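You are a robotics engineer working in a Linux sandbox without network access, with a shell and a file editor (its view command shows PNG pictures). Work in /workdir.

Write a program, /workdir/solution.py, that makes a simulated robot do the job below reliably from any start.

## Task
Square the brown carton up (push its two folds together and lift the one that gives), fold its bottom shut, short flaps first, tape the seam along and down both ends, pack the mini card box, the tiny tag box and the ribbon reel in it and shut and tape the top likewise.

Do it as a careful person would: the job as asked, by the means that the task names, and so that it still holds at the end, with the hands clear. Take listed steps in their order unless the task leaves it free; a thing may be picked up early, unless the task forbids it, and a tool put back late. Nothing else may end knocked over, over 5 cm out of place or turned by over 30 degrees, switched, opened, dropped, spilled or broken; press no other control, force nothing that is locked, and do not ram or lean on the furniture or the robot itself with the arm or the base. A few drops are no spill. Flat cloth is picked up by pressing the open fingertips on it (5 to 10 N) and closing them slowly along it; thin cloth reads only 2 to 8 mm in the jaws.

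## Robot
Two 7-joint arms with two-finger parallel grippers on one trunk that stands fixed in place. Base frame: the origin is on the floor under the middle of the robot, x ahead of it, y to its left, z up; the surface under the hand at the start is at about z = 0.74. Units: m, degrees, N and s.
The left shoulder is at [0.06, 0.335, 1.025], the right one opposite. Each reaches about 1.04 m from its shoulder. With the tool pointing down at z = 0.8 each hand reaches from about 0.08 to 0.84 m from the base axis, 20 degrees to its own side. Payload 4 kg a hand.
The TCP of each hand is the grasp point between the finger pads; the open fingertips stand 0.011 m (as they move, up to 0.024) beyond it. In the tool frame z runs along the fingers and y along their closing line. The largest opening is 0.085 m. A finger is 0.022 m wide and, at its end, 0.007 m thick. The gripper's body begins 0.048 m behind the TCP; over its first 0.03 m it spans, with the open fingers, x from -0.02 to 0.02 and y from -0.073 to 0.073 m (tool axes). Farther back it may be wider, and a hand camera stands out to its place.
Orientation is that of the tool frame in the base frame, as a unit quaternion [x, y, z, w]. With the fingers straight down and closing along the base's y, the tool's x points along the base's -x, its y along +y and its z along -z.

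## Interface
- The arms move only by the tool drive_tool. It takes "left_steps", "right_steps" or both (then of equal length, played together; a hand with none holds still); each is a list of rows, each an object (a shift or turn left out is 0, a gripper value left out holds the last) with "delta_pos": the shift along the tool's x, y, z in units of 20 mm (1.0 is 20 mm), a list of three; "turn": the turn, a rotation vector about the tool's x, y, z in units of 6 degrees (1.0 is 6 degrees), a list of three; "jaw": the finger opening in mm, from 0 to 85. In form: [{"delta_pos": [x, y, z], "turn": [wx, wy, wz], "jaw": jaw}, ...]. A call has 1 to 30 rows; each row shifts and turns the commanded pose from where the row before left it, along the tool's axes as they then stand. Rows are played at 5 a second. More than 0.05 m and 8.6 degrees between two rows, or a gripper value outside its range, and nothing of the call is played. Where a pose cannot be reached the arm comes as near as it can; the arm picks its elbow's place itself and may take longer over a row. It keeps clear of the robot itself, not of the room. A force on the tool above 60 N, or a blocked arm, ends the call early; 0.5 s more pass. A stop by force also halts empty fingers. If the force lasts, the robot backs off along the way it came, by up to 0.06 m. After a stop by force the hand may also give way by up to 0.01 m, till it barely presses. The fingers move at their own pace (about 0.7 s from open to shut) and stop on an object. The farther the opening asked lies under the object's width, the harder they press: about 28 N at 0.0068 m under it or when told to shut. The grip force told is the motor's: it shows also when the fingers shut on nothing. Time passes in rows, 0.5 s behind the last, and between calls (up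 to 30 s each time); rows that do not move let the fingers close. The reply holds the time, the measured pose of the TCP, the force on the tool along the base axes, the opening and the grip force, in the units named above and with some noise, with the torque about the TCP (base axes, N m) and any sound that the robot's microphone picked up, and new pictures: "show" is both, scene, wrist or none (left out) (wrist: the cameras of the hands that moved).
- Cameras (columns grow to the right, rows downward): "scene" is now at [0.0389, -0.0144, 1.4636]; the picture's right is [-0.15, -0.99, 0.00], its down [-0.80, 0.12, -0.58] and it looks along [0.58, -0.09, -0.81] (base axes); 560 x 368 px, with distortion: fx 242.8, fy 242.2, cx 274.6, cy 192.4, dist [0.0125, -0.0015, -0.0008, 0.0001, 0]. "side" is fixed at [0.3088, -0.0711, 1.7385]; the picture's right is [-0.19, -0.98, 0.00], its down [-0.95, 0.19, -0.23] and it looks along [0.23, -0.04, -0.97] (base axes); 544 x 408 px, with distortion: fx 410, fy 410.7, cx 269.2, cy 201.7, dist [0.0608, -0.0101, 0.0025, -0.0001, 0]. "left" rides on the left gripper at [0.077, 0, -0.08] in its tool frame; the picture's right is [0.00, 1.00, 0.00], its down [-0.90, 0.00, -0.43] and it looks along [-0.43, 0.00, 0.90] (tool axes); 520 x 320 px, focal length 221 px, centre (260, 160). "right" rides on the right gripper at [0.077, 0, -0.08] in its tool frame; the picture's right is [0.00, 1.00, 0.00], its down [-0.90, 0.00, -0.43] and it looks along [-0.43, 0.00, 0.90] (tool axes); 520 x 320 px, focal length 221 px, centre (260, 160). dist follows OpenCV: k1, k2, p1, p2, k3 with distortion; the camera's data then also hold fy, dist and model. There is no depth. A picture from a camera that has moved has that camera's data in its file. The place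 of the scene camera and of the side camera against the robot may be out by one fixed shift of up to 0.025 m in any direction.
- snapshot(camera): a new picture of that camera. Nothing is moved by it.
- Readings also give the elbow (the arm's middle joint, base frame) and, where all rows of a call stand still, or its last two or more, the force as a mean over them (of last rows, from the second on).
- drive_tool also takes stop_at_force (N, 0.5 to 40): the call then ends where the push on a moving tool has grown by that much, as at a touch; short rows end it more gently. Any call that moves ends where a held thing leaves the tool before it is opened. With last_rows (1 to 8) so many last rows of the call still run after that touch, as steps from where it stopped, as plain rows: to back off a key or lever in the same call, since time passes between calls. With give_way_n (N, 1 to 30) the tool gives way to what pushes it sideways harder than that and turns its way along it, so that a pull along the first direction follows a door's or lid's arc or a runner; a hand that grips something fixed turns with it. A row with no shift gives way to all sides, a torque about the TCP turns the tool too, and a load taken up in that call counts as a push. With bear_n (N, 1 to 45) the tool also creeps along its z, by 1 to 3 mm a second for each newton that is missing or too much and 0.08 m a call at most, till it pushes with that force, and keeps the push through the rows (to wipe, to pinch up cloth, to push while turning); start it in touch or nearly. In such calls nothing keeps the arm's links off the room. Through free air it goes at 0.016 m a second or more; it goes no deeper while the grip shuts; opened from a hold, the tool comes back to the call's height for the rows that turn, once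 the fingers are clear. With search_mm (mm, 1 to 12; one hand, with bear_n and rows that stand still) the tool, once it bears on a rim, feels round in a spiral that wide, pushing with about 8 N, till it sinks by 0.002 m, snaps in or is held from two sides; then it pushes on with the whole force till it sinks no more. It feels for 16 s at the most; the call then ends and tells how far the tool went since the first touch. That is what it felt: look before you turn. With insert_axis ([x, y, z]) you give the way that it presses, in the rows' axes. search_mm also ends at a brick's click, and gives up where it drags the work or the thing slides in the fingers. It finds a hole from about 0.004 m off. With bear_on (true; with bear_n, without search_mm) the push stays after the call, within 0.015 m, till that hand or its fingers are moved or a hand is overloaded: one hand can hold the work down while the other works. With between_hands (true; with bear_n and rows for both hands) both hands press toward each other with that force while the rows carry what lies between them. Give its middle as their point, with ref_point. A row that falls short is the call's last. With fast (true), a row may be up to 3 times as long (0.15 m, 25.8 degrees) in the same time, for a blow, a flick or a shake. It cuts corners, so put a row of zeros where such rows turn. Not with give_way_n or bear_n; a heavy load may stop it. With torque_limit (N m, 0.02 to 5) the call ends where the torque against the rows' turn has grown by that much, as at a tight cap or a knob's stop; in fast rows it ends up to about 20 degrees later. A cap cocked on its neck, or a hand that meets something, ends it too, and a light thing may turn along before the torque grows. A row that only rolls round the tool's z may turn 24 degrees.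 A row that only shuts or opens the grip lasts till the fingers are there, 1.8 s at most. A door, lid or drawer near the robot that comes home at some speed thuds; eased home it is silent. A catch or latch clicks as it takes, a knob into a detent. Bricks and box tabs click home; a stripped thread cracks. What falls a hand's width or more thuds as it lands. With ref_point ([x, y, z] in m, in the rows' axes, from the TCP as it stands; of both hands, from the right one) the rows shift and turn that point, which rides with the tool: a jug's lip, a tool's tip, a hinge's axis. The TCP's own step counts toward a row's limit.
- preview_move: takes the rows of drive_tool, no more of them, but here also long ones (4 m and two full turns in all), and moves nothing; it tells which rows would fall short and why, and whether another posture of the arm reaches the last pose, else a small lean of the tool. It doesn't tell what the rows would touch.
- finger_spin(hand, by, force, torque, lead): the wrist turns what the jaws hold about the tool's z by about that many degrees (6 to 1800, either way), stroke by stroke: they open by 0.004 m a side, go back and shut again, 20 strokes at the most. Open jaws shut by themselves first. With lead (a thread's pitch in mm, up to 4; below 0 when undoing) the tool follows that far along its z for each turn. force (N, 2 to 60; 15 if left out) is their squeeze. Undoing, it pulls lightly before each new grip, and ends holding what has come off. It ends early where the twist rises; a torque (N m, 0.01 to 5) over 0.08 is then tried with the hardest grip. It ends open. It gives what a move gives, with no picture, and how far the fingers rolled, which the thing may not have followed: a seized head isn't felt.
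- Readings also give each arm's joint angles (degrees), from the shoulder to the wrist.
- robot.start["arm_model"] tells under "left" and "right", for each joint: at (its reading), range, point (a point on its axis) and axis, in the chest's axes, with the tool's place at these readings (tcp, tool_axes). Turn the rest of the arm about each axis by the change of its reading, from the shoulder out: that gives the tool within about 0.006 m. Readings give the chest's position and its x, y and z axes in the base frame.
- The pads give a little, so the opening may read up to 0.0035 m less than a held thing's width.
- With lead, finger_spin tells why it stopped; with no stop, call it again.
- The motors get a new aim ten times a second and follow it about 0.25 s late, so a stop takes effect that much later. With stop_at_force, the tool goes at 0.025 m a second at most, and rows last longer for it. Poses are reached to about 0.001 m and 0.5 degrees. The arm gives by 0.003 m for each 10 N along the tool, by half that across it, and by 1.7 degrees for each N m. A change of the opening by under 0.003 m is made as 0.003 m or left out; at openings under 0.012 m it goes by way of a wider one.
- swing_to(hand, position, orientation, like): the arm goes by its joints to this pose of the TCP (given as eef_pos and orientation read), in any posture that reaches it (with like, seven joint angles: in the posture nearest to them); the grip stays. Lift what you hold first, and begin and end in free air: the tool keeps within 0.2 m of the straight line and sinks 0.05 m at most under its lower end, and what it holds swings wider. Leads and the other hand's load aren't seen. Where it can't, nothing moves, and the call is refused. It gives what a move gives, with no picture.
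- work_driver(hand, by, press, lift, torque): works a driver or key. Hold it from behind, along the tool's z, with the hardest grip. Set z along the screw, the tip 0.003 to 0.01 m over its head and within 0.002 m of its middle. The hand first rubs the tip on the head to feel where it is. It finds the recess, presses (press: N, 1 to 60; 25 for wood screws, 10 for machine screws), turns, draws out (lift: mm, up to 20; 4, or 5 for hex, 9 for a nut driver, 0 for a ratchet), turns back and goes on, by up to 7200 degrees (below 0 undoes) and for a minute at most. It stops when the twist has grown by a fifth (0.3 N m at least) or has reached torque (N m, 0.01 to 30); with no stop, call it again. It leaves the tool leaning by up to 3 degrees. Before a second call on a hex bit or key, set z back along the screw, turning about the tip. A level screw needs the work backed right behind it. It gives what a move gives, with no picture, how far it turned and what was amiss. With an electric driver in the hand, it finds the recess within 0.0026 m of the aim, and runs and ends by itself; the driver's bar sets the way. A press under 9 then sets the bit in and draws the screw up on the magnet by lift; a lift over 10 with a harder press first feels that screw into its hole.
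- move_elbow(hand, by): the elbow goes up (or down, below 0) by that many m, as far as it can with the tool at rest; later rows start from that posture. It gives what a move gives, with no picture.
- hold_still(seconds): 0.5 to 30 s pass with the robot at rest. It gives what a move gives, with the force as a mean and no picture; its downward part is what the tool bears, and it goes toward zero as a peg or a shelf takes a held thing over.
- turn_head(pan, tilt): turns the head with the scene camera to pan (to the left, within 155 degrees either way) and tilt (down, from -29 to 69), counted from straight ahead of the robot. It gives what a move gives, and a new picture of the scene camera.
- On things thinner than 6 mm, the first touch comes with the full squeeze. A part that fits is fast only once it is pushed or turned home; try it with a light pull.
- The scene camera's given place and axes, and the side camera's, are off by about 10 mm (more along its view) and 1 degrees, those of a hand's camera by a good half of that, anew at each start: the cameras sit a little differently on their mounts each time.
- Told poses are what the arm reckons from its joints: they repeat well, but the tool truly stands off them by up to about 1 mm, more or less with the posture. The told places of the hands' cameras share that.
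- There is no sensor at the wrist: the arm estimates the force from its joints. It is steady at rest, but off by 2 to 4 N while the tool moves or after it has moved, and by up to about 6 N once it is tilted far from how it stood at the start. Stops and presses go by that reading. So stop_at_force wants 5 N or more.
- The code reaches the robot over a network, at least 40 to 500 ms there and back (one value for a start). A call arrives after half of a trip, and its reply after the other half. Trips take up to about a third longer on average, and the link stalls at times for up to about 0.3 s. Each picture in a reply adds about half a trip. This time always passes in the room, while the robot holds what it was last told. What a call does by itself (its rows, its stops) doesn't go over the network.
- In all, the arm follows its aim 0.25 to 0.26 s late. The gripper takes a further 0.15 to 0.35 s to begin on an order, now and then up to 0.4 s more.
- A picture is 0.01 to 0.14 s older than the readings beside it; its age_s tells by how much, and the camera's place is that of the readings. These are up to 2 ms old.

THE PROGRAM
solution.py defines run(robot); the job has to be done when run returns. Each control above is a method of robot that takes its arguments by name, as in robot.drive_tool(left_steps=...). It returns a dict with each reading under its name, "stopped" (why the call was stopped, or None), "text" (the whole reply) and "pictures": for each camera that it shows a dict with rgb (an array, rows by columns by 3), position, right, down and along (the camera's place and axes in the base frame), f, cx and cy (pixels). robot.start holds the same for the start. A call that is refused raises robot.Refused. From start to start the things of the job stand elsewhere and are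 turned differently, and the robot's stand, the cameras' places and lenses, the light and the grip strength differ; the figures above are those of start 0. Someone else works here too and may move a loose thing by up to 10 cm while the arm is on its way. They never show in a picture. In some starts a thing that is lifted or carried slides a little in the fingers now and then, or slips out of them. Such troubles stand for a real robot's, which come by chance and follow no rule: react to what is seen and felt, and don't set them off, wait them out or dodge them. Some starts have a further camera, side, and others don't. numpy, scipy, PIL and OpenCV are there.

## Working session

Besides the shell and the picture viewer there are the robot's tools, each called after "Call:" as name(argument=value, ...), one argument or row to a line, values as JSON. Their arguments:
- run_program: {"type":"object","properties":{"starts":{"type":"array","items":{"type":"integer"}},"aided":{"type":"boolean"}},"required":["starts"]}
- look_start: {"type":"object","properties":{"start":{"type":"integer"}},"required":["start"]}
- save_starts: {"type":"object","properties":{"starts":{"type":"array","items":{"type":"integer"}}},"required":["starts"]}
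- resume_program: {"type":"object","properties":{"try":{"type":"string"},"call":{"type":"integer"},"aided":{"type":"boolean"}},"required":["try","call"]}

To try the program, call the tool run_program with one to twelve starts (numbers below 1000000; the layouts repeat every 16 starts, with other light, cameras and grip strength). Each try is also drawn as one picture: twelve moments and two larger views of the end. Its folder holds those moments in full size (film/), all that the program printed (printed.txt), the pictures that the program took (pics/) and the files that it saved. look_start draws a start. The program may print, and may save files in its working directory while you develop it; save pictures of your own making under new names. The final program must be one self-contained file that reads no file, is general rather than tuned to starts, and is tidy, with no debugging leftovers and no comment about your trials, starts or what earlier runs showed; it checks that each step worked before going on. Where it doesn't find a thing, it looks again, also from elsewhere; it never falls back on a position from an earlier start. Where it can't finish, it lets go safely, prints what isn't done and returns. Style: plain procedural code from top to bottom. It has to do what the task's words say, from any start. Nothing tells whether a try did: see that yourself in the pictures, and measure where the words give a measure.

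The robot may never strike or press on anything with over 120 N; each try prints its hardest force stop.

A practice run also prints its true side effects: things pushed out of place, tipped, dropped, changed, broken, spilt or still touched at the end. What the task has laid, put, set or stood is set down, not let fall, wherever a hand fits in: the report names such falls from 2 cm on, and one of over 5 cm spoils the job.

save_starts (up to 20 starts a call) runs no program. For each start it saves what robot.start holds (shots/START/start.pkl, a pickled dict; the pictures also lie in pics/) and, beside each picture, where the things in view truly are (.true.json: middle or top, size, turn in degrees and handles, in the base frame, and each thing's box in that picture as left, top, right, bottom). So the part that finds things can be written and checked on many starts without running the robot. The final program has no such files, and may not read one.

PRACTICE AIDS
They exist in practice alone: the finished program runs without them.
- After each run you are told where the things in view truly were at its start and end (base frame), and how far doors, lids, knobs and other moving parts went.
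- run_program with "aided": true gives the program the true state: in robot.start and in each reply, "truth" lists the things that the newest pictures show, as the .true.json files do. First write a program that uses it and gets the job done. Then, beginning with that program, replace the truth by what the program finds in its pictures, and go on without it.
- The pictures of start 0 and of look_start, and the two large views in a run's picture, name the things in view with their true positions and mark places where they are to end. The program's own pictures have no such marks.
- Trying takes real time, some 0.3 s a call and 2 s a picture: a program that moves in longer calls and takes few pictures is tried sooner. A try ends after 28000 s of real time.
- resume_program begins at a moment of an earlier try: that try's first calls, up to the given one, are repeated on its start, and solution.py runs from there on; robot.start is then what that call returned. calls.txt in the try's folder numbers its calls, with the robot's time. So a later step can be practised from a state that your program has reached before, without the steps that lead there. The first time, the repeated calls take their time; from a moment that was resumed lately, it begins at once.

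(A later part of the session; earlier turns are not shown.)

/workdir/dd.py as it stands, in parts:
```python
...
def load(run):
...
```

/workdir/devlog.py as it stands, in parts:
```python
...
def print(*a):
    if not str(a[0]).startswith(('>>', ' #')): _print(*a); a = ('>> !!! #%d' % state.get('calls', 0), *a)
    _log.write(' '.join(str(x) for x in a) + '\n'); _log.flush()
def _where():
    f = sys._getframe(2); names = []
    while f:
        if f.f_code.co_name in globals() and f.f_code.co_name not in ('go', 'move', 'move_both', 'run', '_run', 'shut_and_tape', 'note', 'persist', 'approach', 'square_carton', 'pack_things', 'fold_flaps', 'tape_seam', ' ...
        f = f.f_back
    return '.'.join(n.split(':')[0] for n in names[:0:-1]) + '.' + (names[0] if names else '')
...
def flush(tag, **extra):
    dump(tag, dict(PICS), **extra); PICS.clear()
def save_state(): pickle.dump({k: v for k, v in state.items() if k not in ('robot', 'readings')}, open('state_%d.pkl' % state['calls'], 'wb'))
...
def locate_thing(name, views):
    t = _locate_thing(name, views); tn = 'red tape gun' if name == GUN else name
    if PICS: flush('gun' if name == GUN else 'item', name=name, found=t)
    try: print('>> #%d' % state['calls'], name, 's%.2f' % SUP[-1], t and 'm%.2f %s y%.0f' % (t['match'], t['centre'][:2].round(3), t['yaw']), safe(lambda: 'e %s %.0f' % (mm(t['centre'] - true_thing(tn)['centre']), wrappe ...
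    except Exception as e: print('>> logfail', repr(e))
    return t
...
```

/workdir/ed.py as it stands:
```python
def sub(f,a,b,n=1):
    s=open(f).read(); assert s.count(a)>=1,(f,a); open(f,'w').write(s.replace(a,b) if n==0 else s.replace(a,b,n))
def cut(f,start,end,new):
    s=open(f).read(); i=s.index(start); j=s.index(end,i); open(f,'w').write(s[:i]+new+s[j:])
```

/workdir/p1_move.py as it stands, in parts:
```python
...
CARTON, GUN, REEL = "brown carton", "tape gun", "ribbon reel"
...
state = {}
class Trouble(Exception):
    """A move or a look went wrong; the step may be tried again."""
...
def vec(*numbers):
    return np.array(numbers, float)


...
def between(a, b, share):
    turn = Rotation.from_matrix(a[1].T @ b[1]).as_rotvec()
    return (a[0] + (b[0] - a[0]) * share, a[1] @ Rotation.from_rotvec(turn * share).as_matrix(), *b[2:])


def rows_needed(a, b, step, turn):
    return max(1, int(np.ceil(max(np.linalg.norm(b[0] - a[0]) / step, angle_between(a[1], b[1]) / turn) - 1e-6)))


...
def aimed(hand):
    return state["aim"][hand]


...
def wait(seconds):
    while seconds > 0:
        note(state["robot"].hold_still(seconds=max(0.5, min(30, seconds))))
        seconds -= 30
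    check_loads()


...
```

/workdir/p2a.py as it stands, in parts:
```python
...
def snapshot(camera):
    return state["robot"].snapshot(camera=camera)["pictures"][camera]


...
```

```bash
cd /workdir; export OMP_NUM_THREADS=1 OPENBLAS_NUM_THREADS=1; python3 - <<'E'
import json
L=[]
for s in range(16):
    for c in ('scene','side','left','right'):
        try: T={t['name']:t for t in json.load(open(f'shots/{s}/pics/000_{c}.true.json'))['things']}
        except FileNotFoundError: continue
        if 'red tape gun' in T: L.append([round(x,3) for x in T['red tape gun']['centre'][:2]]); break
print(L)
open('devdrop.py','w').write('''

# ================= dev: forced drops
LAYOUTS = %r
''' % L + r'''
_go2 = go; COUNT = {'left': 0, 'right': 0}
def layout(): return int(np.argmin(np.linalg.norm(np.array(LAYOUTS) - FIRST[0][:2], axis=1)))
FIRST = []
def go(ways, **kw):
    hand = list(ways)[0]
    if not FIRST: FIRST.append(vec(*TRUTH['red tape gun']['centre'])); print('>> layout', layout(), PLAN.get(layout()))
    long = np.linalg.norm(ways[hand][-1][0] - aimed(hand)[0]) > 0.08
    if len(ways) == 1 and hand in state['loads'] and long and kw.get('step', .04) >= .025 and 'withdraw' not in _where():
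        COUNT[hand] += 1
        share = PLAN.get(layout(), {}).get((hand[0], COUNT[hand]))
        if share is not None:
            way = ways[hand]
            rows = [between(a, b, (i + 1) / n) for a, b in zip([aimed(hand)] + way, way) for n in [rows_needed(a, b, kw.get('step', .04), kw.get('turn', 8))] for i in range(n)]
            n = max(1, int(share * len(rows))); name = state['loads'].pop(hand)[0]
            _go2({hand: rows[:n] + [(*r[:2], 85 if hand == 'left' else 45) for r in (rows + rows[-1:] * 2)[n:n + 2]]}, **kw)
            wait(1.5); snapshot('scene'); snapshot(hand); flush('drop')
            t = TRUTH['red tape gun' if name == GUN else name]
            print('>> DROP #%d' % state['calls'], _where(), share, aimed(hand)[0].round(3), '->', t['centre'], 'y%.0f t%.0f' % (t['yaw'], t.get('tilt', 0)))
            save_state()
            raise Trouble('forced drop')
    return _go2(ways, **kw)
_pack_things = pack_things
def pack_things():
    _pack_things()
    if PLAN.get(layout()): raise Trouble('end of the test')
PLAN = {0: {('r', 1): .5, ('l', 1): .45}, 1: {('r', 1): .9, ('l', 2): .5}, 2: {('r', 2): .25, ('l', 3): .5}, 4: {('r', 2): .55, ('l', 1): .65},
        5: {('r', 4): .3, ('l', 2): .3}, 6: {('r', 4): .7, ('l', 3): .35}, 8: {('r', 5): .1, ('l', 1): .9}, 9: {('r', 5): .55, ('l', 3): .65}}
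''')
E
python3 - <<'E'
from ed import *
sub('/workdir/devlog.py',"t and 'm%.2f %s y%.0f' % (t['match'], t['centre'][:2].round(3), t['yaw'])","t and 'm%.2f %s y%.0f r%s' % (t['match'], t['centre'][:2].round(3), t['yaw'], np.round(t['rest']))")
E
./mk.sh p1_move.py p2a.py p2b.py p3_job.py devlog.py devdrop.py; python3 -c "import solution"; grep -h "fold_short_flaps" runs/050_start3/log.txt | cut -c1-170 | tail -12
```

```text
[[0.538, -0.52], [0.539, -0.456], [0.462, -0.389], [0.511, -0.479], [0.448, -0.507], [0.552, -0.499], [0.612, -0.534], [0.411, -0.478], [0.497, -0.329], [0.559, -0.508], [0.402, -0.506], [0.571, -0.515], [0.557, -0.462], [0.534, -0.513], [0.51, -0.546], [0.485, -0.491]]
 #124 t408 .fold_short_flaps:1370 l [ 0.435 -0.239  0.878] e [2 0 1] 0.4 F [4 1 3] T [-0.1  0.2 -0.2] g0.0 q [ 56  57 -17  48  27  73  82]
 #124 t408 .fold_short_flaps:1370 r [ 0.549 -0.187  0.877] e [ 0 -1  0] 0.3 F [-2 -1  3] T [-0.1 -0.1  0.1] g0.0 q [ -5  55 -49  69  36  86 -18]
 #126 t433 .fold_short_flaps:1372 l [ 0.427 -0.238  1.014] e [ 0  0 -1] 0.2 F [-1  1  0] T [ 0.  -0.  -0.2] g0.0 q [ 52  36 -19  71  29  52  75]
 #126 t433 .fold_short_flaps:1372 r [ 0.55  -0.187  1.015] e [ 0 -1  1] 0.1 F [ 1 -1  1] T [ 0.1 -0.  -0.1] g0.0 q [ -7  45 -54  62  33  96 -15]
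 #521 t1505 fold_short_flaps.reach:375 r [ 0.606 -0.148  0.962] e [1 1 0] 0.1 F [ 1 -3  0] T [ 0.3  0.  -0.1] g0.0 q [ -4  50 -54  63  39  84 -18]
 #522 t1509 fold_short_flaps.reach:375 l [ 0.363 -0.247  0.958] e [-1  0  1] 0.2 F [0 1 1] T [-0.  -0.  -0.4] g0.0 q [ 61  34 -12  85  34  39  61]
 #526 t1515 .fold_short_flaps:1369 l [ 0.364 -0.246  0.897] e [0 0 0] 0.2 F [1 1 2] T [ 0.1  0.2 -0.2] g0.0 q [64 38 -8 89 38 30 55]
 #526 t1515 .fold_short_flaps:1369 r [ 0.606 -0.148  0.902] e [0 1 0] 0.1 F [ 0 -1  1] T [ 0.3 -0.2  0. ] g0.0 q [ -5  53 -52  69  40  76 -20]
 #527 t1520 .fold_short_flaps:1370 l [ 0.438 -0.224  0.815] e [3 1 1] 0.5 F [5 0 3] T [-0.1  0.3 -0.2] g0.0 q [ 54  58 -17  59  30  61  79]
 #527 t1520 .fold_short_flaps:1370 r [ 0.541 -0.176  0.82 ] e [-3  0  6] 0.2 F [-6 -2 13] T [-0.2 -0.1 -0. ] g0.0 q [ -4  60 -49  73  39  80 -22]
 #529 t1546 .fold_short_flaps:1372 l [ 0.426 -0.225  0.947] e [ 1  0 -1] 0.0 F [-1  0  0] T [ 0.  -0.1 -0.1] g0.0 q [ 51  38 -17  81  33  41  69]
 #529 t1546 .fold_short_flaps:1372 r [ 0.549 -0.173  0.949] e [0 1 0] 0.2 F [0 0 0] T [-0.  -0.2 -0.2] g0.0 q [ -7  48 -55  70  36  87 -20]
```

Call:
run_program(
  starts=[0,1,2,4,5,6,8,9,11,12,13,14],
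  aided=true,
)

```text
start 0: the program ran to its end; ended at 786 s after 243 calls; force stops 0; side effects: tee basket was pushed out of place; picture: runs/052_start0/film.png
truly, at the start (base frame, m): brown carton middle [0.481, -0.077, 0.742], turned -83.0 degrees; mini card box middle [0.633, 0.079, 0.756], turned 9.0 degrees; brown carton inside top [0.442, -0.082, 0.811], turned -83.0 degrees; tiny tag box middle [0.503, 0.1, 0.754], turned 144.0 degrees; ribbon reel middle [0.764, 0.078, 0.753], turned -167.0 degrees; brown carton back top flap middle [0.576, -0.202, 0.75], turned to 0.0 degrees (shut 90.0, open 0.0); brown carton back wall middle [0.497, -0.211, 0.75], turned to 178.0 degrees (shut 90.0, open 0.0); brown carton back bottom flap middle [0.417, -0.221, 0.75], turned to 0.0 degrees (shut 90.0, open 0.0); red tape gun middle [0.538, -0.52, 0.769], turned 5.0 degrees; brown carton front top flap middle [0.56, -0.068, 0.742], turned to 0.0 degrees (shut 90.0, open 0.0); brown carton left top flap middle [0.553, -0.041, 0.748], turned to 0.0 degrees (shut 90.0, open 0.0); brown carton left wall middle [0.478, -0.05, 0.748], turned to 2.0 degrees (shut 90.0, open 0.0); brown carton front bottom flap middle [0.401, -0.087, 0.742], turned to 0.0 degrees (shut 90.0, open 0.0); carton leaflet middle [0.878, -0.221, 0.873], turned -81.0 degrees; brown carton left bottom flap middle [0.402, -0.059, 0.748], turned to 0.0 degrees (shut 90.0, open 0.0)
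truly, at the end (base frame, m): brown carton middle [0.47, -0.135, 0.854], turned -158.0 degrees; mini card box middle [0.633, 0.079, 0.756], turned 9.0 degrees; brown carton inside top [0.496, -0.2, 0.894], turned -158.0 degrees; tiny tag box middle [0.503, 0.1, 0.754], turned 144.0 degrees; ribbon reel middle [0.764, 0.078, 0.753], turned -167.0 degrees; brown carton back bottom flap middle [0.508, -0.24, 0.92], turned to 53.2 degrees (shut 90.0, open 0.0); brown carton right bottom flap middle [0.436, -0.224, 0.892], turned to 97.0 degrees (shut 90.0, open 0.0); brown carton right wall middle [0.404, -0.236, 0.854], turned to 88.4 degrees (shut 90.0, open 0.0); brown carton back wall middle [0.518, -0.265, 0.854], turned to 91.6 degrees (shut 90.0, open 0.0)
truly, parts that move: brown carton back top flap turns from 90 (shut) to 0 (open) degrees: 0 at the start, -0.1 to 1.5 on the way, 1.5 at the end; brown carton back wall turns from 90 (shut) to 0 (open) degrees: 178 at the start, 45 to 178 on the way, 91.6 at the end; brown carton back bottom flap turns from 90 (shut) to 0 (open) degrees: 0 at the start, -0.6 to 90.4 on the way, 53.2 at the end; brown carton front top flap turns from 90 (shut) to 0 (open) degrees: 0 at the start, 0 to 3.1 on the way, 1.4 at the end; brown carton left top flap turns from 90 (shut) to 0 (open) degrees: 0 at the start, 0 to 0 on the way, -0 at the end; brown carton left wall turns from 90 (shut) to 0 (open) degrees: 2 at the start, 2 to 135 on the way, 88.4 at the end; brown carton front bottom flap turns from 90 (shut) to 0 (open) degrees: 0 at the start, -1.5 to 89.6 on the way, 52.2 at the end; brown carton left bottom flap turns from 90 (shut) to 0 (open) degrees: 0 at the start, 0 to 141.4 on the way, 88 at the end
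tape_seam: forced drop
tape_seam: the tape gun has slipped out of the fingers
tape_seam: the fingers didn't close on the tape gun
tape_seam: the fingers didn't close on the tape gun
tape_seam: the fingers didn't close on the tape gun
Given up: tape_seam failed 5 times. Not done: shut and tape its bottom, pack the three things, shut and tape its top.

start 1: the program ran to its end; ended at 935 s after 260 calls; force stops 0; side effects: none; picture: runs/052_start1/film.png
truly, at the start (base frame, m): brown carton middle [0.572, -0.017, 0.742], turned -87.0 degrees; mini card box middle [0.491, 0.163, 0.756], turned 138.0 degrees; brown carton inside top [0.532, -0.019, 0.811], turned -87.0 degrees; tiny tag box middle [0.384, 0.0, 0.754], turned 97.0 degrees; ribbon reel middle [0.677, 0.122, 0.753], turned 163.0 degrees; brown carton back bottom flap middle [0.499, -0.156, 0.75], turned to 0.0 degrees (shut 90.0, open 0.0); brown carton back wall middle [0.579, -0.152, 0.75], turned to 178.0 degrees (shut 90.0, open 0.0); brown carton back top flap middle [0.659, -0.147, 0.75], turned to 0.0 degrees (shut 90.0, open 0.0); brown carton left bottom flap middle [0.494, 0.007, 0.748], turned to 0.0 degrees (shut 90.0, open 0.0); brown carton front bottom flap middle [0.492, -0.021, 0.742], turned to 0.0 degrees (shut 90.0, open 0.0); brown carton left wall middle [0.57, 0.011, 0.748], turned to 2.0 degrees (shut 90.0, open 0.0); brown carton left top flap middle [0.647, 0.015, 0.748], turned to 0.0 degrees (shut 90.0, open 0.0); brown carton front top flap middle [0.652, -0.013, 0.742], turned to 0.0 degrees (shut 90.0, open 0.0); red tape gun middle [0.539, -0.456, 0.769], turned -25.0 degrees; carton leaflet middle [0.872, -0.04, 0.873], turned -103.0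 degrees
truly, at the end (base frame, m): brown carton middle [0.476, -0.071, 0.854], turned 171.0 degrees; mini card box middle [0.491, 0.163, 0.756], turned 138.0 degrees; brown carton inside top [0.464, -0.139, 0.894], turned 171.0 degrees; tiny tag box middle [0.384, 0.0, 0.754], turned 97.0 degrees; ribbon reel middle [0.677, 0.122, 0.753], turned 163.0 degrees; red tape gun middle [0.364, -0.421, 0.769], turned -88.0 degrees; brown carton front bottom flap middle [0.471, -0.098, 0.921], turned to 52.0 degrees (shut 90.0, open 0.0)
truly, parts that move: brown carton back bottom flap turns from 90 (shut) to 0 (open) degrees: 0 at the start, -0.5 to 90.4 on the way, 53.2 at the end; brown carton back wall turns from 90 (shut) to 0 (open) degrees: 178 at the start, 45 to 178 on the way, 92.2 at the end; brown carton back top flap turns from 90 (shut) to 0 (open) degrees: 0 at the start, -0.4 to 3.4 on the way, 0.7 at the end; brown carton left bottom flap turns from 90 (shut) to 0 (open) degrees: 0 at the start, 0 to 145.3 on the way, 88.4 at the end; brown carton front bottom flap turns from 90 (shut) to 0 (open) degrees: 0 at the start, -1.5 to 89 on the way, 52 at the end; brown carton left wall turns from 90 (shut) to 0 (open) degrees: 2 at the start, 2 to 135 on the way, 87.8 at the end; brown carton left top flap turns from 90 (shut) to 0 (open) degrees: 0 at the start, 0 to 0.2 on the way, 0.2 at the end; brown carton front top flap turns from 90 (shut) to 0 (open) degrees: 0 at the start, 0 to 3 on the way, 1.2 at the end
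square: the left arm fell short
tape_seam: forced drop
tape_seam: the fingers met something over the tape gun
tape_seam: the fingers met something over the tape gun
tape_seam: the fingers met something over the tape gun
tape_seam: the fingers met something over the tape gun
Given up: tape_seam failed 5 times. Not done: shut and tape its bottom, pack the three things, shut and tape its top.

start 2: the program ran to its end; ended at 731 s after 226 calls; force stops 0; side effects: none; picture: runs/052_start2/film.png
truly, at the start (base frame, m): brown carton middle [0.425, -0.061, 0.742], turned -102.0 degrees; mini card box middle [0.477, 0.156, 0.756], turned -95.0 degrees; brown carton inside top [0.387, -0.053, 0.811], turned -102.0 degrees; tiny tag box middle [0.382, 0.114, 0.754], turned 128.0 degrees; ribbon reel middle [0.593, 0.057, 0.753], turned -128.0 degrees; brown carton back top flap middle [0.477, -0.209, 0.75], turned to 0.0 degrees (shut 90.0, open 0.0); brown carton back wall middle [0.398, -0.193, 0.75], turned to 178.0 degrees (shut 90.0, open 0.0); brown carton front top flap middle [0.504, -0.077, 0.742], turned to 0.0 degrees (shut 90.0, open 0.0); brown carton left top flap middle [0.506, -0.049, 0.748], turned to 0.0 degrees (shut 90.0, open 0.0); brown carton left wall middle [0.431, -0.034, 0.748], turned to 2.0 degrees (shut 90.0, open 0.0); red tape gun middle [0.462, -0.389, 0.769], turned 16.0 degrees; brown carton back bottom flap middle [0.32, -0.177, 0.75], turned to 0.0 degrees (shut 90.0, open 0.0); carton leaflet middle [0.793, -0.14, 0.873], turned -88.0 degrees; brown carton front bottom flap middle [0.347, -0.045, 0.742], turned to 0.0 degrees (shut 90.0, open 0.0); brown carton left bottom flap middle [0.356, -0.018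, 0.748], turned to 0.0 degrees (shut 90.0, open 0.0)
truly, at the end (base frame, m): brown carton middle [0.421, -0.116, 0.854], turned -161.0 degrees; mini card box middle [0.477, 0.156, 0.756], turned -95.0 degrees; brown carton inside top [0.444, -0.181, 0.894], turned -161.0 degrees; tiny tag box middle [0.382, 0.114, 0.754], turned 128.0 degrees; ribbon reel middle [0.593, 0.057, 0.753], turned -128.0 degrees; brown carton back bottom flap middle [0.451, -0.223, 0.92], turned to 53.1 degrees (shut 90.0, open 0.0); brown carton back wall middle [0.46, -0.249, 0.854], turned to 92.9 degrees (shut 90.0, open 0.0); brown carton right bottom flap middle [0.382, -0.204, 0.893], turned to 94.5 degrees (shut 90.0, open 0.0)
truly, parts that move: brown carton back top flap turns from 90 (shut) to 0 (open) degrees: 0 at the start, -1.3 to 2.2 on the way, -1.3 at the end; brown carton back wall turns from 90 (shut) to 0 (open) degrees: 178 at the start, 45 to 178 on the way, 92.9 at the end; brown carton front top flap turns from 90 (shut) to 0 (open) degrees: 0 at the start, 0 to 2.9 on the way, 1.2 at the end; brown carton left top flap turns from 90 (shut) to 0 (open) degrees: 0 at the start, 0 to 0 on the way, -0 at the end; brown carton left wall turns from 90 (shut) to 0 (open) degrees: 2 at the start, 2 to 135 on the way, 87.1 at the end; brown carton back bottom flap turns from 90 (shut) to 0 (open) degrees: 0 at the start, -1.4 to 90.4 on the way, 53.1 at the end; brown carton front bottom flap turns from 90 (shut) to 0 (open) degrees: 0 at the start, -1.5 to 90.4 on the way, 52.9 at the end; brown carton left bottom flap turns from 90 (shut) to 0 (open) degrees: 0 at the start, 0 to 143.4 on the way, 88.6 at the end
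tape_seam: forced drop
tape_seam: the fingers met something over the tape gun
tape_seam: the fingers met something over the tape gun
tape_seam: the fingers met something over the tape gun
tape_seam: the fingers met something over the tape gun
Given up: tape_seam failed 5 times. Not done: shut and tape its bottom, pack the three things, shut and tape its top.

start 4: the program ran to its end; ended at 883 s after 270 calls; force stops 0; side effects: none; picture: runs/052_start4/film.png
truly, at the start (base frame, m): brown carton middle [0.496, -0.151, 0.742], turned -90.0 degrees; mini card box middle [0.635, 0.071, 0.756], turned 21.0 degrees; brown carton inside top [0.456, -0.151, 0.811], turned -90.0 degrees; tiny tag box middle [0.327, 0.001, 0.754], turned -179.0 degrees; ribbon reel middle [0.493, 0.04, 0.753], turned -120.0 degrees; brown carton back wall middle [0.496, -0.286, 0.75], turned to 178.0 degrees (shut 90.0, open 0.0); brown carton back bottom flap middle [0.416, -0.286, 0.75], turned to 0.0 degrees (shut 90.0, open 0.0); brown carton back top flap middle [0.576, -0.286, 0.75], turned to 0.0 degrees (shut 90.0, open 0.0); brown carton front bottom flap middle [0.416, -0.151, 0.742], turned to 0.0 degrees (shut 90.0, open 0.0); brown carton left wall middle [0.496, -0.123, 0.748], turned to 2.0 degrees (shut 90.0, open 0.0); brown carton left bottom flap middle [0.419, -0.123, 0.748], turned to 0.0 degrees (shut 90.0, open 0.0); brown carton front top flap middle [0.576, -0.151, 0.742], turned to 0.0 degrees (shut 90.0, open 0.0); red tape gun middle [0.448, -0.507, 0.769], turned 23.0 degrees; brown carton left top flap middle [0.572, -0.123, 0.748], turned to 0.0 degrees (shut 90.0, open 0.0); carton leaflet middle [0.823, -0.16, 0.873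], turned -88.0 degrees
truly, at the end (base frame, m): brown carton middle [0.462, -0.129, 0.854], turned -165.0 degrees; mini card box middle [0.635, 0.071, 0.756], turned 21.0 degrees; brown carton inside top [0.48, -0.196, 0.894], turned -165.0 degrees; tiny tag box middle [0.327, 0.001, 0.754], turned -179.0 degrees; ribbon reel middle [0.493, 0.04, 0.753], turned -120.0 degrees; brown carton back bottom flap middle [0.487, -0.238, 0.92], turned to 53.2 degrees (shut 90.0, open 0.0); brown carton back wall middle [0.494, -0.264, 0.854], turned to 92.0 degrees (shut 90.0, open 0.0); brown carton right bottom flap middle [0.418, -0.214, 0.893], turned to 93.8 degrees (shut 90.0, open 0.0); brown carton right wall middle [0.384, -0.222, 0.854], turned to 88.0 degrees (shut 90.0, open 0.0)
truly, parts that move: brown carton back wall turns from 90 (shut) to 0 (open) degrees: 178 at the start, 45 to 178 on the way, 92 at the end; brown carton back bottom flap turns from 90 (shut) to 0 (open) degrees: 0 at the start, -1.4 to 90.4 on the way, 53.2 at the end; brown carton back top flap turns from 90 (shut) to 0 (open) degrees: 0 at the start, -0.4 to 2.2 on the way, -0.1 at the end; brown carton front bottom flap turns from 90 (shut) to 0 (open) degrees: 0 at the start, -1.5 to 90.4 on the way, 53.1 at the end; brown carton left wall turns from 90 (shut) to 0 (open) degrees: 2 at the start, 2 to 135 on the way, 88 at the end; brown carton left bottom flap turns from 90 (shut) to 0 (open) degrees: 0 at the start, 0 to 144.6 on the way, 88.3 at the end; brown carton front top flap turns from 90 (shut) to 0 (open) degrees: 0 at the start, 0 to 2.9 on the way, 1.7 at the end; brown carton left top flap turns from 90 (shut) to 0 (open) degrees: 0 at the start, 0 to 0 on the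 way, -0 at the end
tape_seam: forced drop
tape_seam: the fingers met something over the tape gun
tape_seam: the fingers met something over the tape gun
tape_seam: the fingers met something over the tape gun
tape_seam: the fingers met something over the tape gun
Given up: tape_seam failed 5 times. Not done: shut and tape its bottom, pack the three things, shut and tape its top.

start 5: the program ran to its end; ended at 1046 s after 341 calls; force stops 0; side effects: tape gun on the floor; picture: runs/052_start5/film.png
truly, at the start (base frame, m): brown carton middle [0.559, -0.2, 0.742], turned -96.0 degrees; mini card box middle [0.574, 0.035, 0.756], turned 119.0 degrees; brown carton inside top [0.519, -0.195, 0.811], turned -96.0 degrees; tiny tag box middle [0.694, 0.056, 0.754], turned -52.0 degrees; ribbon reel middle [0.376, -0.049, 0.753], turned -87.0 degrees; brown carton back bottom flap middle [0.465, -0.325, 0.75], turned to 0.0 degrees (shut 90.0, open 0.0); brown carton back wall middle [0.545, -0.334, 0.75], turned to 178.0 degrees (shut 90.0, open 0.0); brown carton front bottom flap middle [0.479, -0.191, 0.742], turned to 0.0 degrees (shut 90.0, open 0.0); brown carton left bottom flap middle [0.486, -0.164, 0.748], turned to 0.0 degrees (shut 90.0, open 0.0); brown carton left wall middle [0.562, -0.172, 0.748], turned to 2.0 degrees (shut 90.0, open 0.0); brown carton back top flap middle [0.624, -0.342, 0.75], turned to 0.0 degrees (shut 90.0, open 0.0); brown carton front top flap middle [0.638, -0.208, 0.742], turned to 0.0 degrees (shut 90.0, open 0.0); brown carton left top flap middle [0.637, -0.18, 0.748], turned to 0.0 degrees (shut 90.0, open 0.0); red tape gun middle [0.552, -0.499, 0.769], turned -16.0 degrees
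truly, at the end (base frame, m): brown carton middle [0.451, -0.129, 0.854], turned -157.0 degrees; mini card box middle [0.574, 0.035, 0.756], turned 119.0 degrees; brown carton inside top [0.479, -0.193, 0.894], turned -157.0 degrees; tiny tag box middle [0.694, 0.056, 0.754], turned -52.0 degrees; ribbon reel middle [0.376, -0.049, 0.753], turned -87.0 degrees; brown carton right bottom flap middle [0.419, -0.22, 0.896], turned to 90.3 degrees (shut 90.0, open 0.0); brown carton back bottom flap middle [0.487, -0.227, 0.899], turned to 90.3 degrees (shut 90.0, open 0.0); brown carton right wall middle [0.387, -0.232, 0.854], turned to 87.3 degrees (shut 90.0, open 0.0); brown carton back wall middle [0.501, -0.259, 0.854], turned to 92.7 degrees (shut 90.0, open 0.0)
truly, parts that move: brown carton back bottom flap turns from 90 (shut) to 0 (open) degrees: 0 at the start, -1.5 to 90.4 on the way, 90.3 at the end; brown carton back wall turns from 90 (shut) to 0 (open) degrees: 178 at the start, 45 to 178 on the way, 92.7 at the end; brown carton front bottom flap turns from 90 (shut) to 0 (open) degrees: 0 at the start, -1.5 to 90.4 on the way, 90.4 at the end; brown carton left bottom flap turns from 90 (shut) to 0 (open) degrees: 0 at the start, 0 to 149.7 on the way, 90.6 at the end; brown carton left wall turns from 90 (shut) to 0 (open) degrees: 2 at the start, 2 to 135 on the way, 87.3 at the end; brown carton back top flap turns from 90 (shut) to 0 (open) degrees: 0 at the start, -0.6 to 3.6 on the way, -0.6 at the end; brown carton front top flap turns from 90 (shut) to 0 (open) degrees: 0 at the start, -1.6 to 3.2 on the way, 1.6 at the end; brown carton left top flap turns from 90 (shut) to 0 (open) degrees: 0 at the start, 0 to 0 on the way, -0 at the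 end
tape_seam: forced drop
return_gun: the tape gun is nowhere to be seen
return_gun: the tape gun is nowhere to be seen
return_gun: the tape gun is nowhere to be seen
return_gun: the tape gun is nowhere to be seen
return_gun: the tape gun is nowhere to be seen
Given up: return_gun failed 5 times. Not done: shut and tape its bottom, pack the three things, shut and tape its top.

start 6: the program ran to its end; ended at 991 s after 314 calls; force stops 0; side effects: none; picture: runs/052_start6/film.png
truly, at the start (base frame, m): brown carton middle [0.523, -0.221, 0.742], turned -106.0 degrees; mini card box middle [0.501, 0.018, 0.756], turned 145.0 degrees; brown carton inside top [0.485, -0.21, 0.811], turned -106.0 degrees; tiny tag box middle [0.38, -0.046, 0.754], turned 50.0 degrees; ribbon reel middle [0.638, -0.084, 0.753], turned 81.0 degrees; brown carton back wall middle [0.486, -0.35, 0.75], turned to 178.0 degrees (shut 90.0, open 0.0); brown carton back top flap middle [0.563, -0.372, 0.75], turned to 0.0 degrees (shut 90.0, open 0.0); brown carton back bottom flap middle [0.409, -0.329, 0.75], turned to 0.0 degrees (shut 90.0, open 0.0); brown carton front top flap middle [0.6, -0.243, 0.742], turned to 0.0 degrees (shut 90.0, open 0.0); red tape gun middle [0.612, -0.534, 0.769], turned -2.0 degrees; brown carton left wall middle [0.531, -0.194, 0.748], turned to 2.0 degrees (shut 90.0, open 0.0); brown carton front bottom flap middle [0.446, -0.199, 0.742], turned to 0.0 degrees (shut 90.0, open 0.0); brown carton left top flap middle [0.604, -0.215, 0.748], turned to 0.0 degrees (shut 90.0, open 0.0); brown carton left bottom flap middle [0.457, -0.173, 0.748], turned to 0.0 degrees (shut 90.0, open 0.0); carton leaflet middle [0.868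, -0.227, 0.873], turned -80.0 degrees
truly, at the end (base frame, m): brown carton middle [0.462, -0.112, 0.854], turned -154.0 degrees; mini card box middle [0.501, 0.018, 0.756], turned 145.0 degrees; brown carton inside top [0.493, -0.174, 0.894], turned -154.0 degrees; tiny tag box middle [0.38, -0.046, 0.754], turned 50.0 degrees; ribbon reel middle [0.638, -0.084, 0.753], turned 81.0 degrees; red tape gun middle [0.649, -0.467, 0.789], turned -73.0 degrees; brown carton right bottom flap middle [0.436, -0.204, 0.89], turned to 99.0 degrees (shut 90.0, open 0.0)
truly, parts that move: brown carton back wall turns from 90 (shut) to 0 (open) degrees: 178 at the start, 45 to 178 on the way, 91.7 at the end; brown carton back top flap turns from 90 (shut) to 0 (open) degrees: 0 at the start, -1.5 to 3.1 on the way, -1.3 at the end; brown carton back bottom flap turns from 90 (shut) to 0 (open) degrees: 0 at the start, -0.4 to 90.4 on the way, 90.1 at the end; brown carton front top flap turns from 90 (shut) to 0 (open) degrees: 0 at the start, -1.3 to 3.3 on the way, 1.6 at the end; brown carton left wall turns from 90 (shut) to 0 (open) degrees: 2 at the start, 2 to 135 on the way, 88.3 at the end; brown carton front bottom flap turns from 90 (shut) to 0 (open) degrees: 0 at the start, -1.5 to 90.4 on the way, 90.4 at the end; brown carton left top flap turns from 90 (shut) to 0 (open) degrees: 0 at the start, 0 to 0 on the way, -0 at the end; brown carton left bottom flap turns from 90 (shut) to 0 (open) degrees: 0 at the start, 0 to 139.6 on the way, 90 at the end
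tape_seam: forced drop
return_gun: the tape gun has slipped out of the fingers
return_gun: the fingers didn't close on the tape gun
return_gun: the fingers didn't close on the tape gun
return_gun: the fingers didn't close on the tape gun
return_gun: the fingers didn't close on the tape gun
Given up: return_gun failed 5 times. Not done: shut and tape its bottom, pack the three things, shut and tape its top.

start 8: the program ran to its end; ended at 1333 s after 449 calls; force stops 0; side effects: none; picture: runs/052_start8/film.png
truly, at the start (base frame, m): brown carton middle [0.427, 0.005, 0.742], turned -97.0 degrees; mini card box middle [0.566, 0.17, 0.756], turned -73.0 degrees; brown carton inside top [0.388, 0.01, 0.811], turned -97.0 degrees; tiny tag box middle [0.295, 0.215, 0.754], turned 57.0 degrees; ribbon reel middle [0.29, 0.118, 0.753], turned -162.0 degrees; brown carton back wall middle [0.411, -0.129, 0.75], turned to 178.0 degrees (shut 90.0, open 0.0); brown carton back top flap middle [0.49, -0.138, 0.75], turned to 0.0 degrees (shut 90.0, open 0.0); brown carton front top flap middle [0.506, -0.005, 0.742], turned to 0.0 degrees (shut 90.0, open 0.0); brown carton left wall middle [0.43, 0.032, 0.748], turned to 2.0 degrees (shut 90.0, open 0.0); brown carton left top flap middle [0.506, 0.023, 0.748], turned to 0.0 degrees (shut 90.0, open 0.0); brown carton back bottom flap middle [0.331, -0.119, 0.75], turned to 0.0 degrees (shut 90.0, open 0.0); brown carton front bottom flap middle [0.347, 0.015, 0.742], turned to 0.0 degrees (shut 90.0, open 0.0); brown carton left bottom flap middle [0.355, 0.042, 0.748], turned to 0.0 degrees (shut 90.0, open 0.0); red tape gun middle [0.497, -0.329, 0.769], turned 17.0 degrees; carton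 leaflet middle [0.82, -0.035, 0.873], turned -78.0 degrees
truly, at the end (base frame, m): brown carton middle [0.43, -0.086, 0.854], turned -143.0 degrees; mini card box middle [0.566, 0.17, 0.756], turned -73.0 degrees; brown carton inside top [0.471, -0.141, 0.894], turned -143.0 degrees; tiny tag box middle [0.295, 0.215, 0.754], turned 57.0 degrees; ribbon reel middle [0.29, 0.118, 0.753], turned -162.0 degrees; yellow t-shirt middle [0.664, -0.667, 0.777], its own corners (two of the hem, then the upper outer ends) [[0.678, -0.715, 0.745], [0.618, -0.698, 0.746], [0.577, -0.669, 0.745], [0.677, -0.632, 0.746]], the middle of its top edge [0.618, -0.685, 0.791], 18% lying open; t-shirt basket middle [0.652, -0.67, 0.772], turned 0.0 degrees
truly, parts that move: brown carton back wall turns from 90 (shut) to 0 (open) degrees: 178 at the start, 45 to 178 on the way, 92.5 at the end; brown carton back top flap turns from 90 (shut) to 0 (open) degrees: 0 at the start, 0 to 4.2 on the way, 0.5 at the end; brown carton front top flap turns from 90 (shut) to 0 (open) degrees: 0 at the start, -2.6 to 3 on the way, 0.3 at the end; brown carton left wall turns from 90 (shut) to 0 (open) degrees: 2 at the start, 2 to 135 on the way, 87.5 at the end; brown carton left top flap turns from 90 (shut) to 0 (open) degrees: 0 at the start, 0 to 0 on the way, -0 at the end; brown carton back bottom flap turns from 90 (shut) to 0 (open) degrees: 0 at the start, -3 to 90.6 on the way, 90.3 at the end; brown carton front bottom flap turns from 90 (shut) to 0 (open) degrees: 0 at the start, -1.5 to 90.5 on the way, 90.5 at the end; brown carton left bottom flap turns from 90 (shut) to 0 (open) degrees: 0 at the start, 0 to 152.8 on the way, 92.7 at the end
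tape_seam: forced drop
tape_seam: the right arm can't reach its work
tape_seam: the right arm can't reach its work
tape_seam: the look after it shows it undone
tape_seam: the look after it shows it undone
Given up: tape_seam failed 5 times. Not done: shut and tape its bottom, pack the three things, shut and tape its top.

start 9: the program ran to its end; ended at 1062 s after 319 calls; force stops 0; side effects: tape gun on the floor; picture: runs/052_start9/film.png
truly, at the start (base frame, m): brown carton middle [0.585, -0.118, 0.742], turned -74.0 degrees; mini card box middle [0.732, 0.092, 0.756], turned 111.0 degrees; brown carton inside top [0.547, -0.129, 0.811], turned -74.0 degrees; tiny tag box middle [0.433, 0.109, 0.754], turned 42.0 degrees; ribbon reel middle [0.613, 0.058, 0.753], turned 65.0 degrees; brown carton back bottom flap middle [0.545, -0.27, 0.75], turned to 0.0 degrees (shut 90.0, open 0.0); brown carton front bottom flap middle [0.508, -0.141, 0.742], turned to 0.0 degrees (shut 90.0, open 0.0); brown carton left bottom flap middle [0.504, -0.113, 0.748], turned to 0.0 degrees (shut 90.0, open 0.0); brown carton back wall middle [0.622, -0.248, 0.75], turned to 178.0 degrees (shut 90.0, open 0.0); brown carton left wall middle [0.577, -0.092, 0.748], turned to 2.0 degrees (shut 90.0, open 0.0); brown carton back top flap middle [0.699, -0.226, 0.75], turned to 0.0 degrees (shut 90.0, open 0.0); brown carton left top flap middle [0.65, -0.071, 0.748], turned to 0.0 degrees (shut 90.0, open 0.0); brown carton front top flap middle [0.662, -0.096, 0.742], turned to 0.0 degrees (shut 90.0, open 0.0); red tape gun middle [0.559, -0.508, 0.769], turned 15.0 degrees; carton leaflet middle [0.88, -0.256, 0.873], turned -92.0 degrees
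truly, at the end (base frame, m): brown carton middle [0.471, -0.124, 0.854], turned -160.0 degrees; mini card box middle [0.732, 0.092, 0.756], turned 111.0 degrees; brown carton inside top [0.494, -0.189, 0.894], turned -160.0 degrees; tiny tag box middle [0.433, 0.109, 0.754], turned 42.0 degrees; ribbon reel middle [0.613, 0.058, 0.753], turned 65.0 degrees; brown carton right bottom flap middle [0.433, -0.213, 0.892], turned to 95.5 degrees (shut 90.0, open 0.0); brown carton back wall middle [0.512, -0.256, 0.854], turned to 92.6 degrees (shut 90.0, open 0.0); brown carton back bottom flap middle [0.501, -0.224, 0.899], turned to 90.3 degrees (shut 90.0, open 0.0); brown carton right wall middle [0.4, -0.223, 0.854], turned to 87.4 degrees (shut 90.0, open 0.0)
truly, parts that move: brown carton back bottom flap turns from 90 (shut) to 0 (open) degrees: 0 at the start, -1.3 to 90.4 on the way, 90.3 at the end; brown carton front bottom flap turns from 90 (shut) to 0 (open) degrees: 0 at the start, -1.5 to 90.4 on the way, 90.4 at the end; brown carton left bottom flap turns from 90 (shut) to 0 (open) degrees: 0 at the start, 0 to 142 on the way, 90 at the end; brown carton back wall turns from 90 (shut) to 0 (open) degrees: 178 at the start, 45 to 178 on the way, 92.6 at the end; brown carton left wall turns from 90 (shut) to 0 (open) degrees: 2 at the start, 2 to 135 on the way, 87.4 at the end; brown carton back top flap turns from 90 (shut) to 0 (open) degrees: 0 at the start, 0 to 3.6 on the way, 0.7 at the end; brown carton left top flap turns from 90 (shut) to 0 (open) degrees: 0 at the start, 0 to 0 on the way, -0 at the end; brown carton front top flap turns from 90 (shut) to 0 (open) degrees: 0 at the start, -1.5 to 2.7 on the way, 0.6 at the end
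tape_seam: forced drop
return_gun: the tape gun has slipped out of the fingers
return_gun: the tape gun is nowhere to be seen
return_gun: the fingers didn't close on the tape gun
return_gun: the fingers didn't close on the tape gun
return_gun: the fingers didn't close on the tape gun
Given up: return_gun failed 5 times. Not done: shut and tape its bottom, pack the three things, shut and tape its top.

start 11: the program ran to its end; ended at 1389 s after 456 calls; force stops 0; side effects: none; picture: runs/052_start11/film.png
truly, at the start (base frame, m): brown carton middle [0.502, -0.164, 0.742], turned -100.0 degrees; mini card box middle [0.521, 0.003, 0.756], turned -85.0 degrees; brown carton inside top [0.463, -0.157, 0.811], turned -100.0 degrees; tiny tag box middle [0.622, 0.082, 0.754], turned -178.0 degrees; ribbon reel middle [0.635, -0.028, 0.753], turned 131.0 degrees; brown carton back top flap middle [0.557, -0.311, 0.75], turned to 0.0 degrees (shut 90.0, open 0.0); brown carton back wall middle [0.478, -0.296, 0.75], turned to 178.0 degrees (shut 90.0, open 0.0); brown carton back bottom flap middle [0.4, -0.282, 0.75], turned to 0.0 degrees (shut 90.0, open 0.0); brown carton front top flap middle [0.581, -0.178, 0.742], turned to 0.0 degrees (shut 90.0, open 0.0); red tape gun middle [0.571, -0.515, 0.769], turned -5.0 degrees; brown carton left top flap middle [0.582, -0.15, 0.748], turned to 0.0 degrees (shut 90.0, open 0.0); brown carton left wall middle [0.507, -0.136, 0.748], turned to 2.0 degrees (shut 90.0, open 0.0); brown carton front bottom flap middle [0.424, -0.149, 0.742], turned to 0.0 degrees (shut 90.0, open 0.0); brown carton left bottom flap middle [0.432, -0.123, 0.748], turned to 0.0 degrees (shut 90.0, open 0.0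); carton leaflet middle [0.83, -0.191, 0.873], turned -83.0 degrees
truly, at the end (base frame, m): brown carton middle [0.464, -0.142, 0.787], turned 25.0 degrees; mini card box middle [0.557, -0.183, 0.763], turned -64.0 degrees; brown carton inside top [0.493, -0.205, 0.748], turned 25.0 degrees; tiny tag box middle [0.437, -0.242, 0.761], turned -63.0 degrees; ribbon reel middle [0.497, -0.213, 0.756], turned 111.0 degrees; red tape gun middle [0.572, -0.515, 0.769], turned -5.0 degrees
truly, parts that move: brown carton back top flap turns from 90 (shut) to 0 (open) degrees: 0 at the start, -51.8 to 90.3 on the way, 90.2 at the end; brown carton back wall turns from 90 (shut) to 0 (open) degrees: 178 at the start, 45 to 178 on the way, 91.2 at the end; brown carton back bottom flap turns from 90 (shut) to 0 (open) degrees: 0 at the start, -0.7 to 90.4 on the way, 90 at the end; brown carton front top flap turns from 90 (shut) to 0 (open) degrees: 0 at the start, -44 to 90.4 on the way, 90.4 at the end; brown carton left top flap turns from 90 (shut) to 0 (open) degrees: 0 at the start, 0 to 140.9 on the way, 90 at the end; brown carton left wall turns from 90 (shut) to 0 (open) degrees: 2 at the start, 2 to 135 on the way, 88.8 at the end; brown carton front bottom flap turns from 90 (shut) to 0 (open) degrees: 0 at the start, -1.5 to 90.4 on the way, 90 at the end; brown carton left bottom flap turns from 90 (shut) to 0 (open) degrees: 0 at the start, 0 to 141.4 on the way, 89.7 at the end

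start 12: the program ran to its end; ended at 1414 s after 465 calls; force stops 0; side effects: none; picture: runs/052_start12/film.png
truly, at the start (base frame, m): brown carton middle [0.467, -0.086, 0.742], turned -20.0 degrees; mini card box middle [0.54, 0.098, 0.756], turned 113.0 degrees; brown carton inside top [0.453, -0.124, 0.811], turned -20.0 degrees; tiny tag box middle [0.347, 0.106, 0.754], turned 89.0 degrees; ribbon reel middle [0.652, 0.126, 0.753], turned 51.0 degrees; brown carton back bottom flap middle [0.565, -0.208, 0.75], turned to 0.0 degrees (shut 90.0, open 0.0); brown carton front bottom flap middle [0.439, -0.162, 0.742], turned to 0.0 degrees (shut 90.0, open 0.0); brown carton left bottom flap middle [0.414, -0.148, 0.748], turned to 0.0 degrees (shut 90.0, open 0.0); brown carton back wall middle [0.593, -0.133, 0.75], turned to 178.0 degrees (shut 90.0, open 0.0); brown carton left wall middle [0.441, -0.077, 0.748], turned to 2.0 degrees (shut 90.0, open 0.0); red tape gun middle [0.557, -0.462, 0.769], turned -17.0 degrees; brown carton left top flap middle [0.467, -0.005, 0.748], turned to 0.0 degrees (shut 90.0, open 0.0); brown carton back top flap middle [0.621, -0.058, 0.75], turned to 0.0 degrees (shut 90.0, open 0.0); brown carton front top flap middle [0.494, -0.011, 0.742], turned to 0.0 degrees (shut 90.0, open 0.0)
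truly, at the end (base frame, m): brown carton middle [0.462, -0.14, 0.787], turned 27.0 degrees; mini card box middle [0.557, -0.178, 0.763], turned 118.0 degrees; brown carton inside top [0.493, -0.202, 0.748], turned 27.0 degrees; tiny tag box middle [0.439, -0.239, 0.761], turned 119.0 degrees; ribbon reel middle [0.499, -0.209, 0.756], turned 34.0 degrees; red tape gun middle [0.563, -0.461, 0.769], turned -16.0 degrees
truly, parts that move: brown carton back bottom flap turns from 90 (shut) to 0 (open) degrees: 0 at the start, -1.3 to 90.4 on the way, 90 at the end; brown carton front bottom flap turns from 90 (shut) to 0 (open) degrees: 0 at the start, -1.5 to 90.4 on the way, 90 at the end; brown carton left bottom flap turns from 90 (shut) to 0 (open) degrees: 0 at the start, 0 to 143.6 on the way, 89.7 at the end; brown carton back wall turns from 90 (shut) to 0 (open) degrees: 178 at the start, 45 to 178 on the way, 91.5 at the end; brown carton left wall turns from 90 (shut) to 0 (open) degrees: 2 at the start, 2 to 135 on the way, 88.5 at the end; brown carton left top flap turns from 90 (shut) to 0 (open) degrees: 0 at the start, 0 to 140.9 on the way, 90 at the end; brown carton back top flap turns from 90 (shut) to 0 (open) degrees: 0 at the start, -51 to 90.3 on the way, 90.2 at the end; brown carton front top flap turns from 90 (shut) to 0 (open) degrees: 0 at the start, -43.5 to 90.4 on the way, 90.4 at the end

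start 13: the program ran to its end; ended at 1339 s after 448 calls; force stops 0; side effects: none; picture: runs/052_start13/film.png
truly, at the start (base frame, m): brown carton middle [0.512, -0.137, 0.742], turned -98.0 degrees; mini card box middle [0.558, 0.03, 0.756], turned 176.0 degrees; brown carton inside top [0.473, -0.131, 0.811], turned -98.0 degrees; tiny tag box middle [0.43, 0.05, 0.754], turned -133.0 degrees; ribbon reel middle [0.703, 0.001, 0.753], turned 137.0 degrees; brown carton back top flap middle [0.572, -0.282, 0.75], turned to 0.0 degrees (shut 90.0, open 0.0); brown carton back wall middle [0.493, -0.27, 0.75], turned to 178.0 degrees (shut 90.0, open 0.0); brown carton back bottom flap middle [0.414, -0.259, 0.75], turned to 0.0 degrees (shut 90.0, open 0.0); brown carton front top flap middle [0.591, -0.148, 0.742], turned to 0.0 degrees (shut 90.0, open 0.0); brown carton left top flap middle [0.591, -0.12, 0.748], turned to 0.0 degrees (shut 90.0, open 0.0); brown carton left wall middle [0.516, -0.109, 0.748], turned to 2.0 degrees (shut 90.0, open 0.0); brown carton front bottom flap middle [0.433, -0.125, 0.742], turned to 0.0 degrees (shut 90.0, open 0.0); brown carton left bottom flap middle [0.44, -0.099, 0.748], turned to 0.0 degrees (shut 90.0, open 0.0); red tape gun middle [0.534, -0.513, 0.769], turned 1.0 degrees; carton leaflet middle [0.906, -0.134, 0.873], turned -83.0 degrees
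truly, at the end (base frame, m): brown carton middle [0.466, -0.14, 0.787], turned 26.0 degrees; mini card box middle [0.561, -0.179, 0.763], turned -63.0 degrees; brown carton inside top [0.497, -0.203, 0.748], turned 26.0 degrees; tiny tag box middle [0.442, -0.238, 0.761], turned -61.0 degrees; ribbon reel middle [0.502, -0.211, 0.756], turned 118.0 degrees; red tape gun middle [0.54, -0.511, 0.769], turned 1.0 degrees
truly, parts that move: brown carton back top flap turns from 90 (shut) to 0 (open) degrees: 0 at the start, -50.9 to 90.3 on the way, 90.2 at the end; brown carton back wall turns from 90 (shut) to 0 (open) degrees: 178 at the start, 45 to 178 on the way, 91.6 at the end; brown carton back bottom flap turns from 90 (shut) to 0 (open) degrees: 0 at the start, -1.5 to 90.4 on the way, 90 at the end; brown carton front top flap turns from 90 (shut) to 0 (open) degrees: 0 at the start, -43.4 to 90.4 on the way, 90.4 at the end; brown carton left top flap turns from 90 (shut) to 0 (open) degrees: 0 at the start, 0 to 140.8 on the way, 90 at the end; brown carton left wall turns from 90 (shut) to 0 (open) degrees: 2 at the start, 2 to 135 on the way, 88.4 at the end; brown carton front bottom flap turns from 90 (shut) to 0 (open) degrees: 0 at the start, -1.5 to 90.4 on the way, 90 at the end; brown carton left bottom flap turns from 90 (shut) to 0 (open) degrees: 0 at the start, 0 to 146.7 on the way, 89.7 at the end

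start 14: the program ran to its end; ended at 1374 s after 469 calls; force stops 0; side effects: none; picture: runs/052_start14/film.png
truly, at the start (base frame, m): brown carton middle [0.431, -0.161, 0.742], turned -21.0 degrees; mini card box middle [0.616, 0.067, 0.756], turned 98.0 degrees; brown carton inside top [0.417, -0.198, 0.811], turned -21.0 degrees; tiny tag box middle [0.343, 0.062, 0.754], turned -54.0 degrees; ribbon reel middle [0.451, 0.032, 0.753], turned 25.0 degrees; brown carton back bottom flap middle [0.528, -0.285, 0.75], turned to 0.0 degrees (shut 90.0, open 0.0); red tape gun middle [0.51, -0.546, 0.769], turned 8.0 degrees; brown carton back wall middle [0.557, -0.21, 0.75], turned to 178.0 degrees (shut 90.0, open 0.0); brown carton front bottom flap middle [0.402, -0.236, 0.742], turned to 0.0 degrees (shut 90.0, open 0.0); brown carton left bottom flap middle [0.378, -0.222, 0.748], turned to 0.0 degrees (shut 90.0, open 0.0); carton leaflet middle [0.792, -0.284, 0.873], turned -87.0 degrees; brown carton left wall middle [0.405, -0.151, 0.748], turned to 2.0 degrees (shut 90.0, open 0.0); brown carton back top flap middle [0.586, -0.136, 0.75], turned to 0.0 degrees (shut 90.0, open 0.0); brown carton left top flap middle [0.433, -0.08, 0.748], turned to 0.0 degrees (shut 90.0, open 0.0); brown carton front top flap middle [0.46, -0.087, 0.742], turned to 0.0 degrees (shut 90.0, open 0.0)
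truly, at the end (base frame, m): brown carton middle [0.474, -0.14, 0.787], turned 25.0 degrees; mini card box middle [0.567, -0.182, 0.763], turned 114.0 degrees; brown carton inside top [0.503, -0.202, 0.748], turned 25.0 degrees; tiny tag box middle [0.449, -0.24, 0.761], turned -63.0 degrees; ribbon reel middle [0.508, -0.21, 0.756], turned 5.0 degrees; red tape gun middle [0.52, -0.542, 0.769], turned 9.0 degrees
truly, parts that move: brown carton back bottom flap turns from 90 (shut) to 0 (open) degrees: 0 at the start, -0.8 to 90.4 on the way, 90 at the end; brown carton back wall turns from 90 (shut) to 0 (open) degrees: 178 at the start, 45 to 178 on the way, 91.5 at the end; brown carton front bottom flap turns from 90 (shut) to 0 (open) degrees: 0 at the start, -1.5 to 90.4 on the way, 90 at the end; brown carton left bottom flap turns from 90 (shut) to 0 (open) degrees: 0 at the start, 0 to 141.2 on the way, 89.7 at the end; brown carton left wall turns from 90 (shut) to 0 (open) degrees: 2 at the start, 2 to 135 on the way, 88.5 at the end; brown carton back top flap turns from 90 (shut) to 0 (open) degrees: 0 at the start, -50.9 to 90.3 on the way, 90.2 at the end; brown carton left top flap turns from 90 (shut) to 0 (open) degrees: 0 at the start, 0 to 140.8 on the way, 90 at the end; brown carton front top flap turns from 90 (shut) to 0 (open) degrees: 0 at the start, -43.4 to 90.4 on the way, 90.4 at the end
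```

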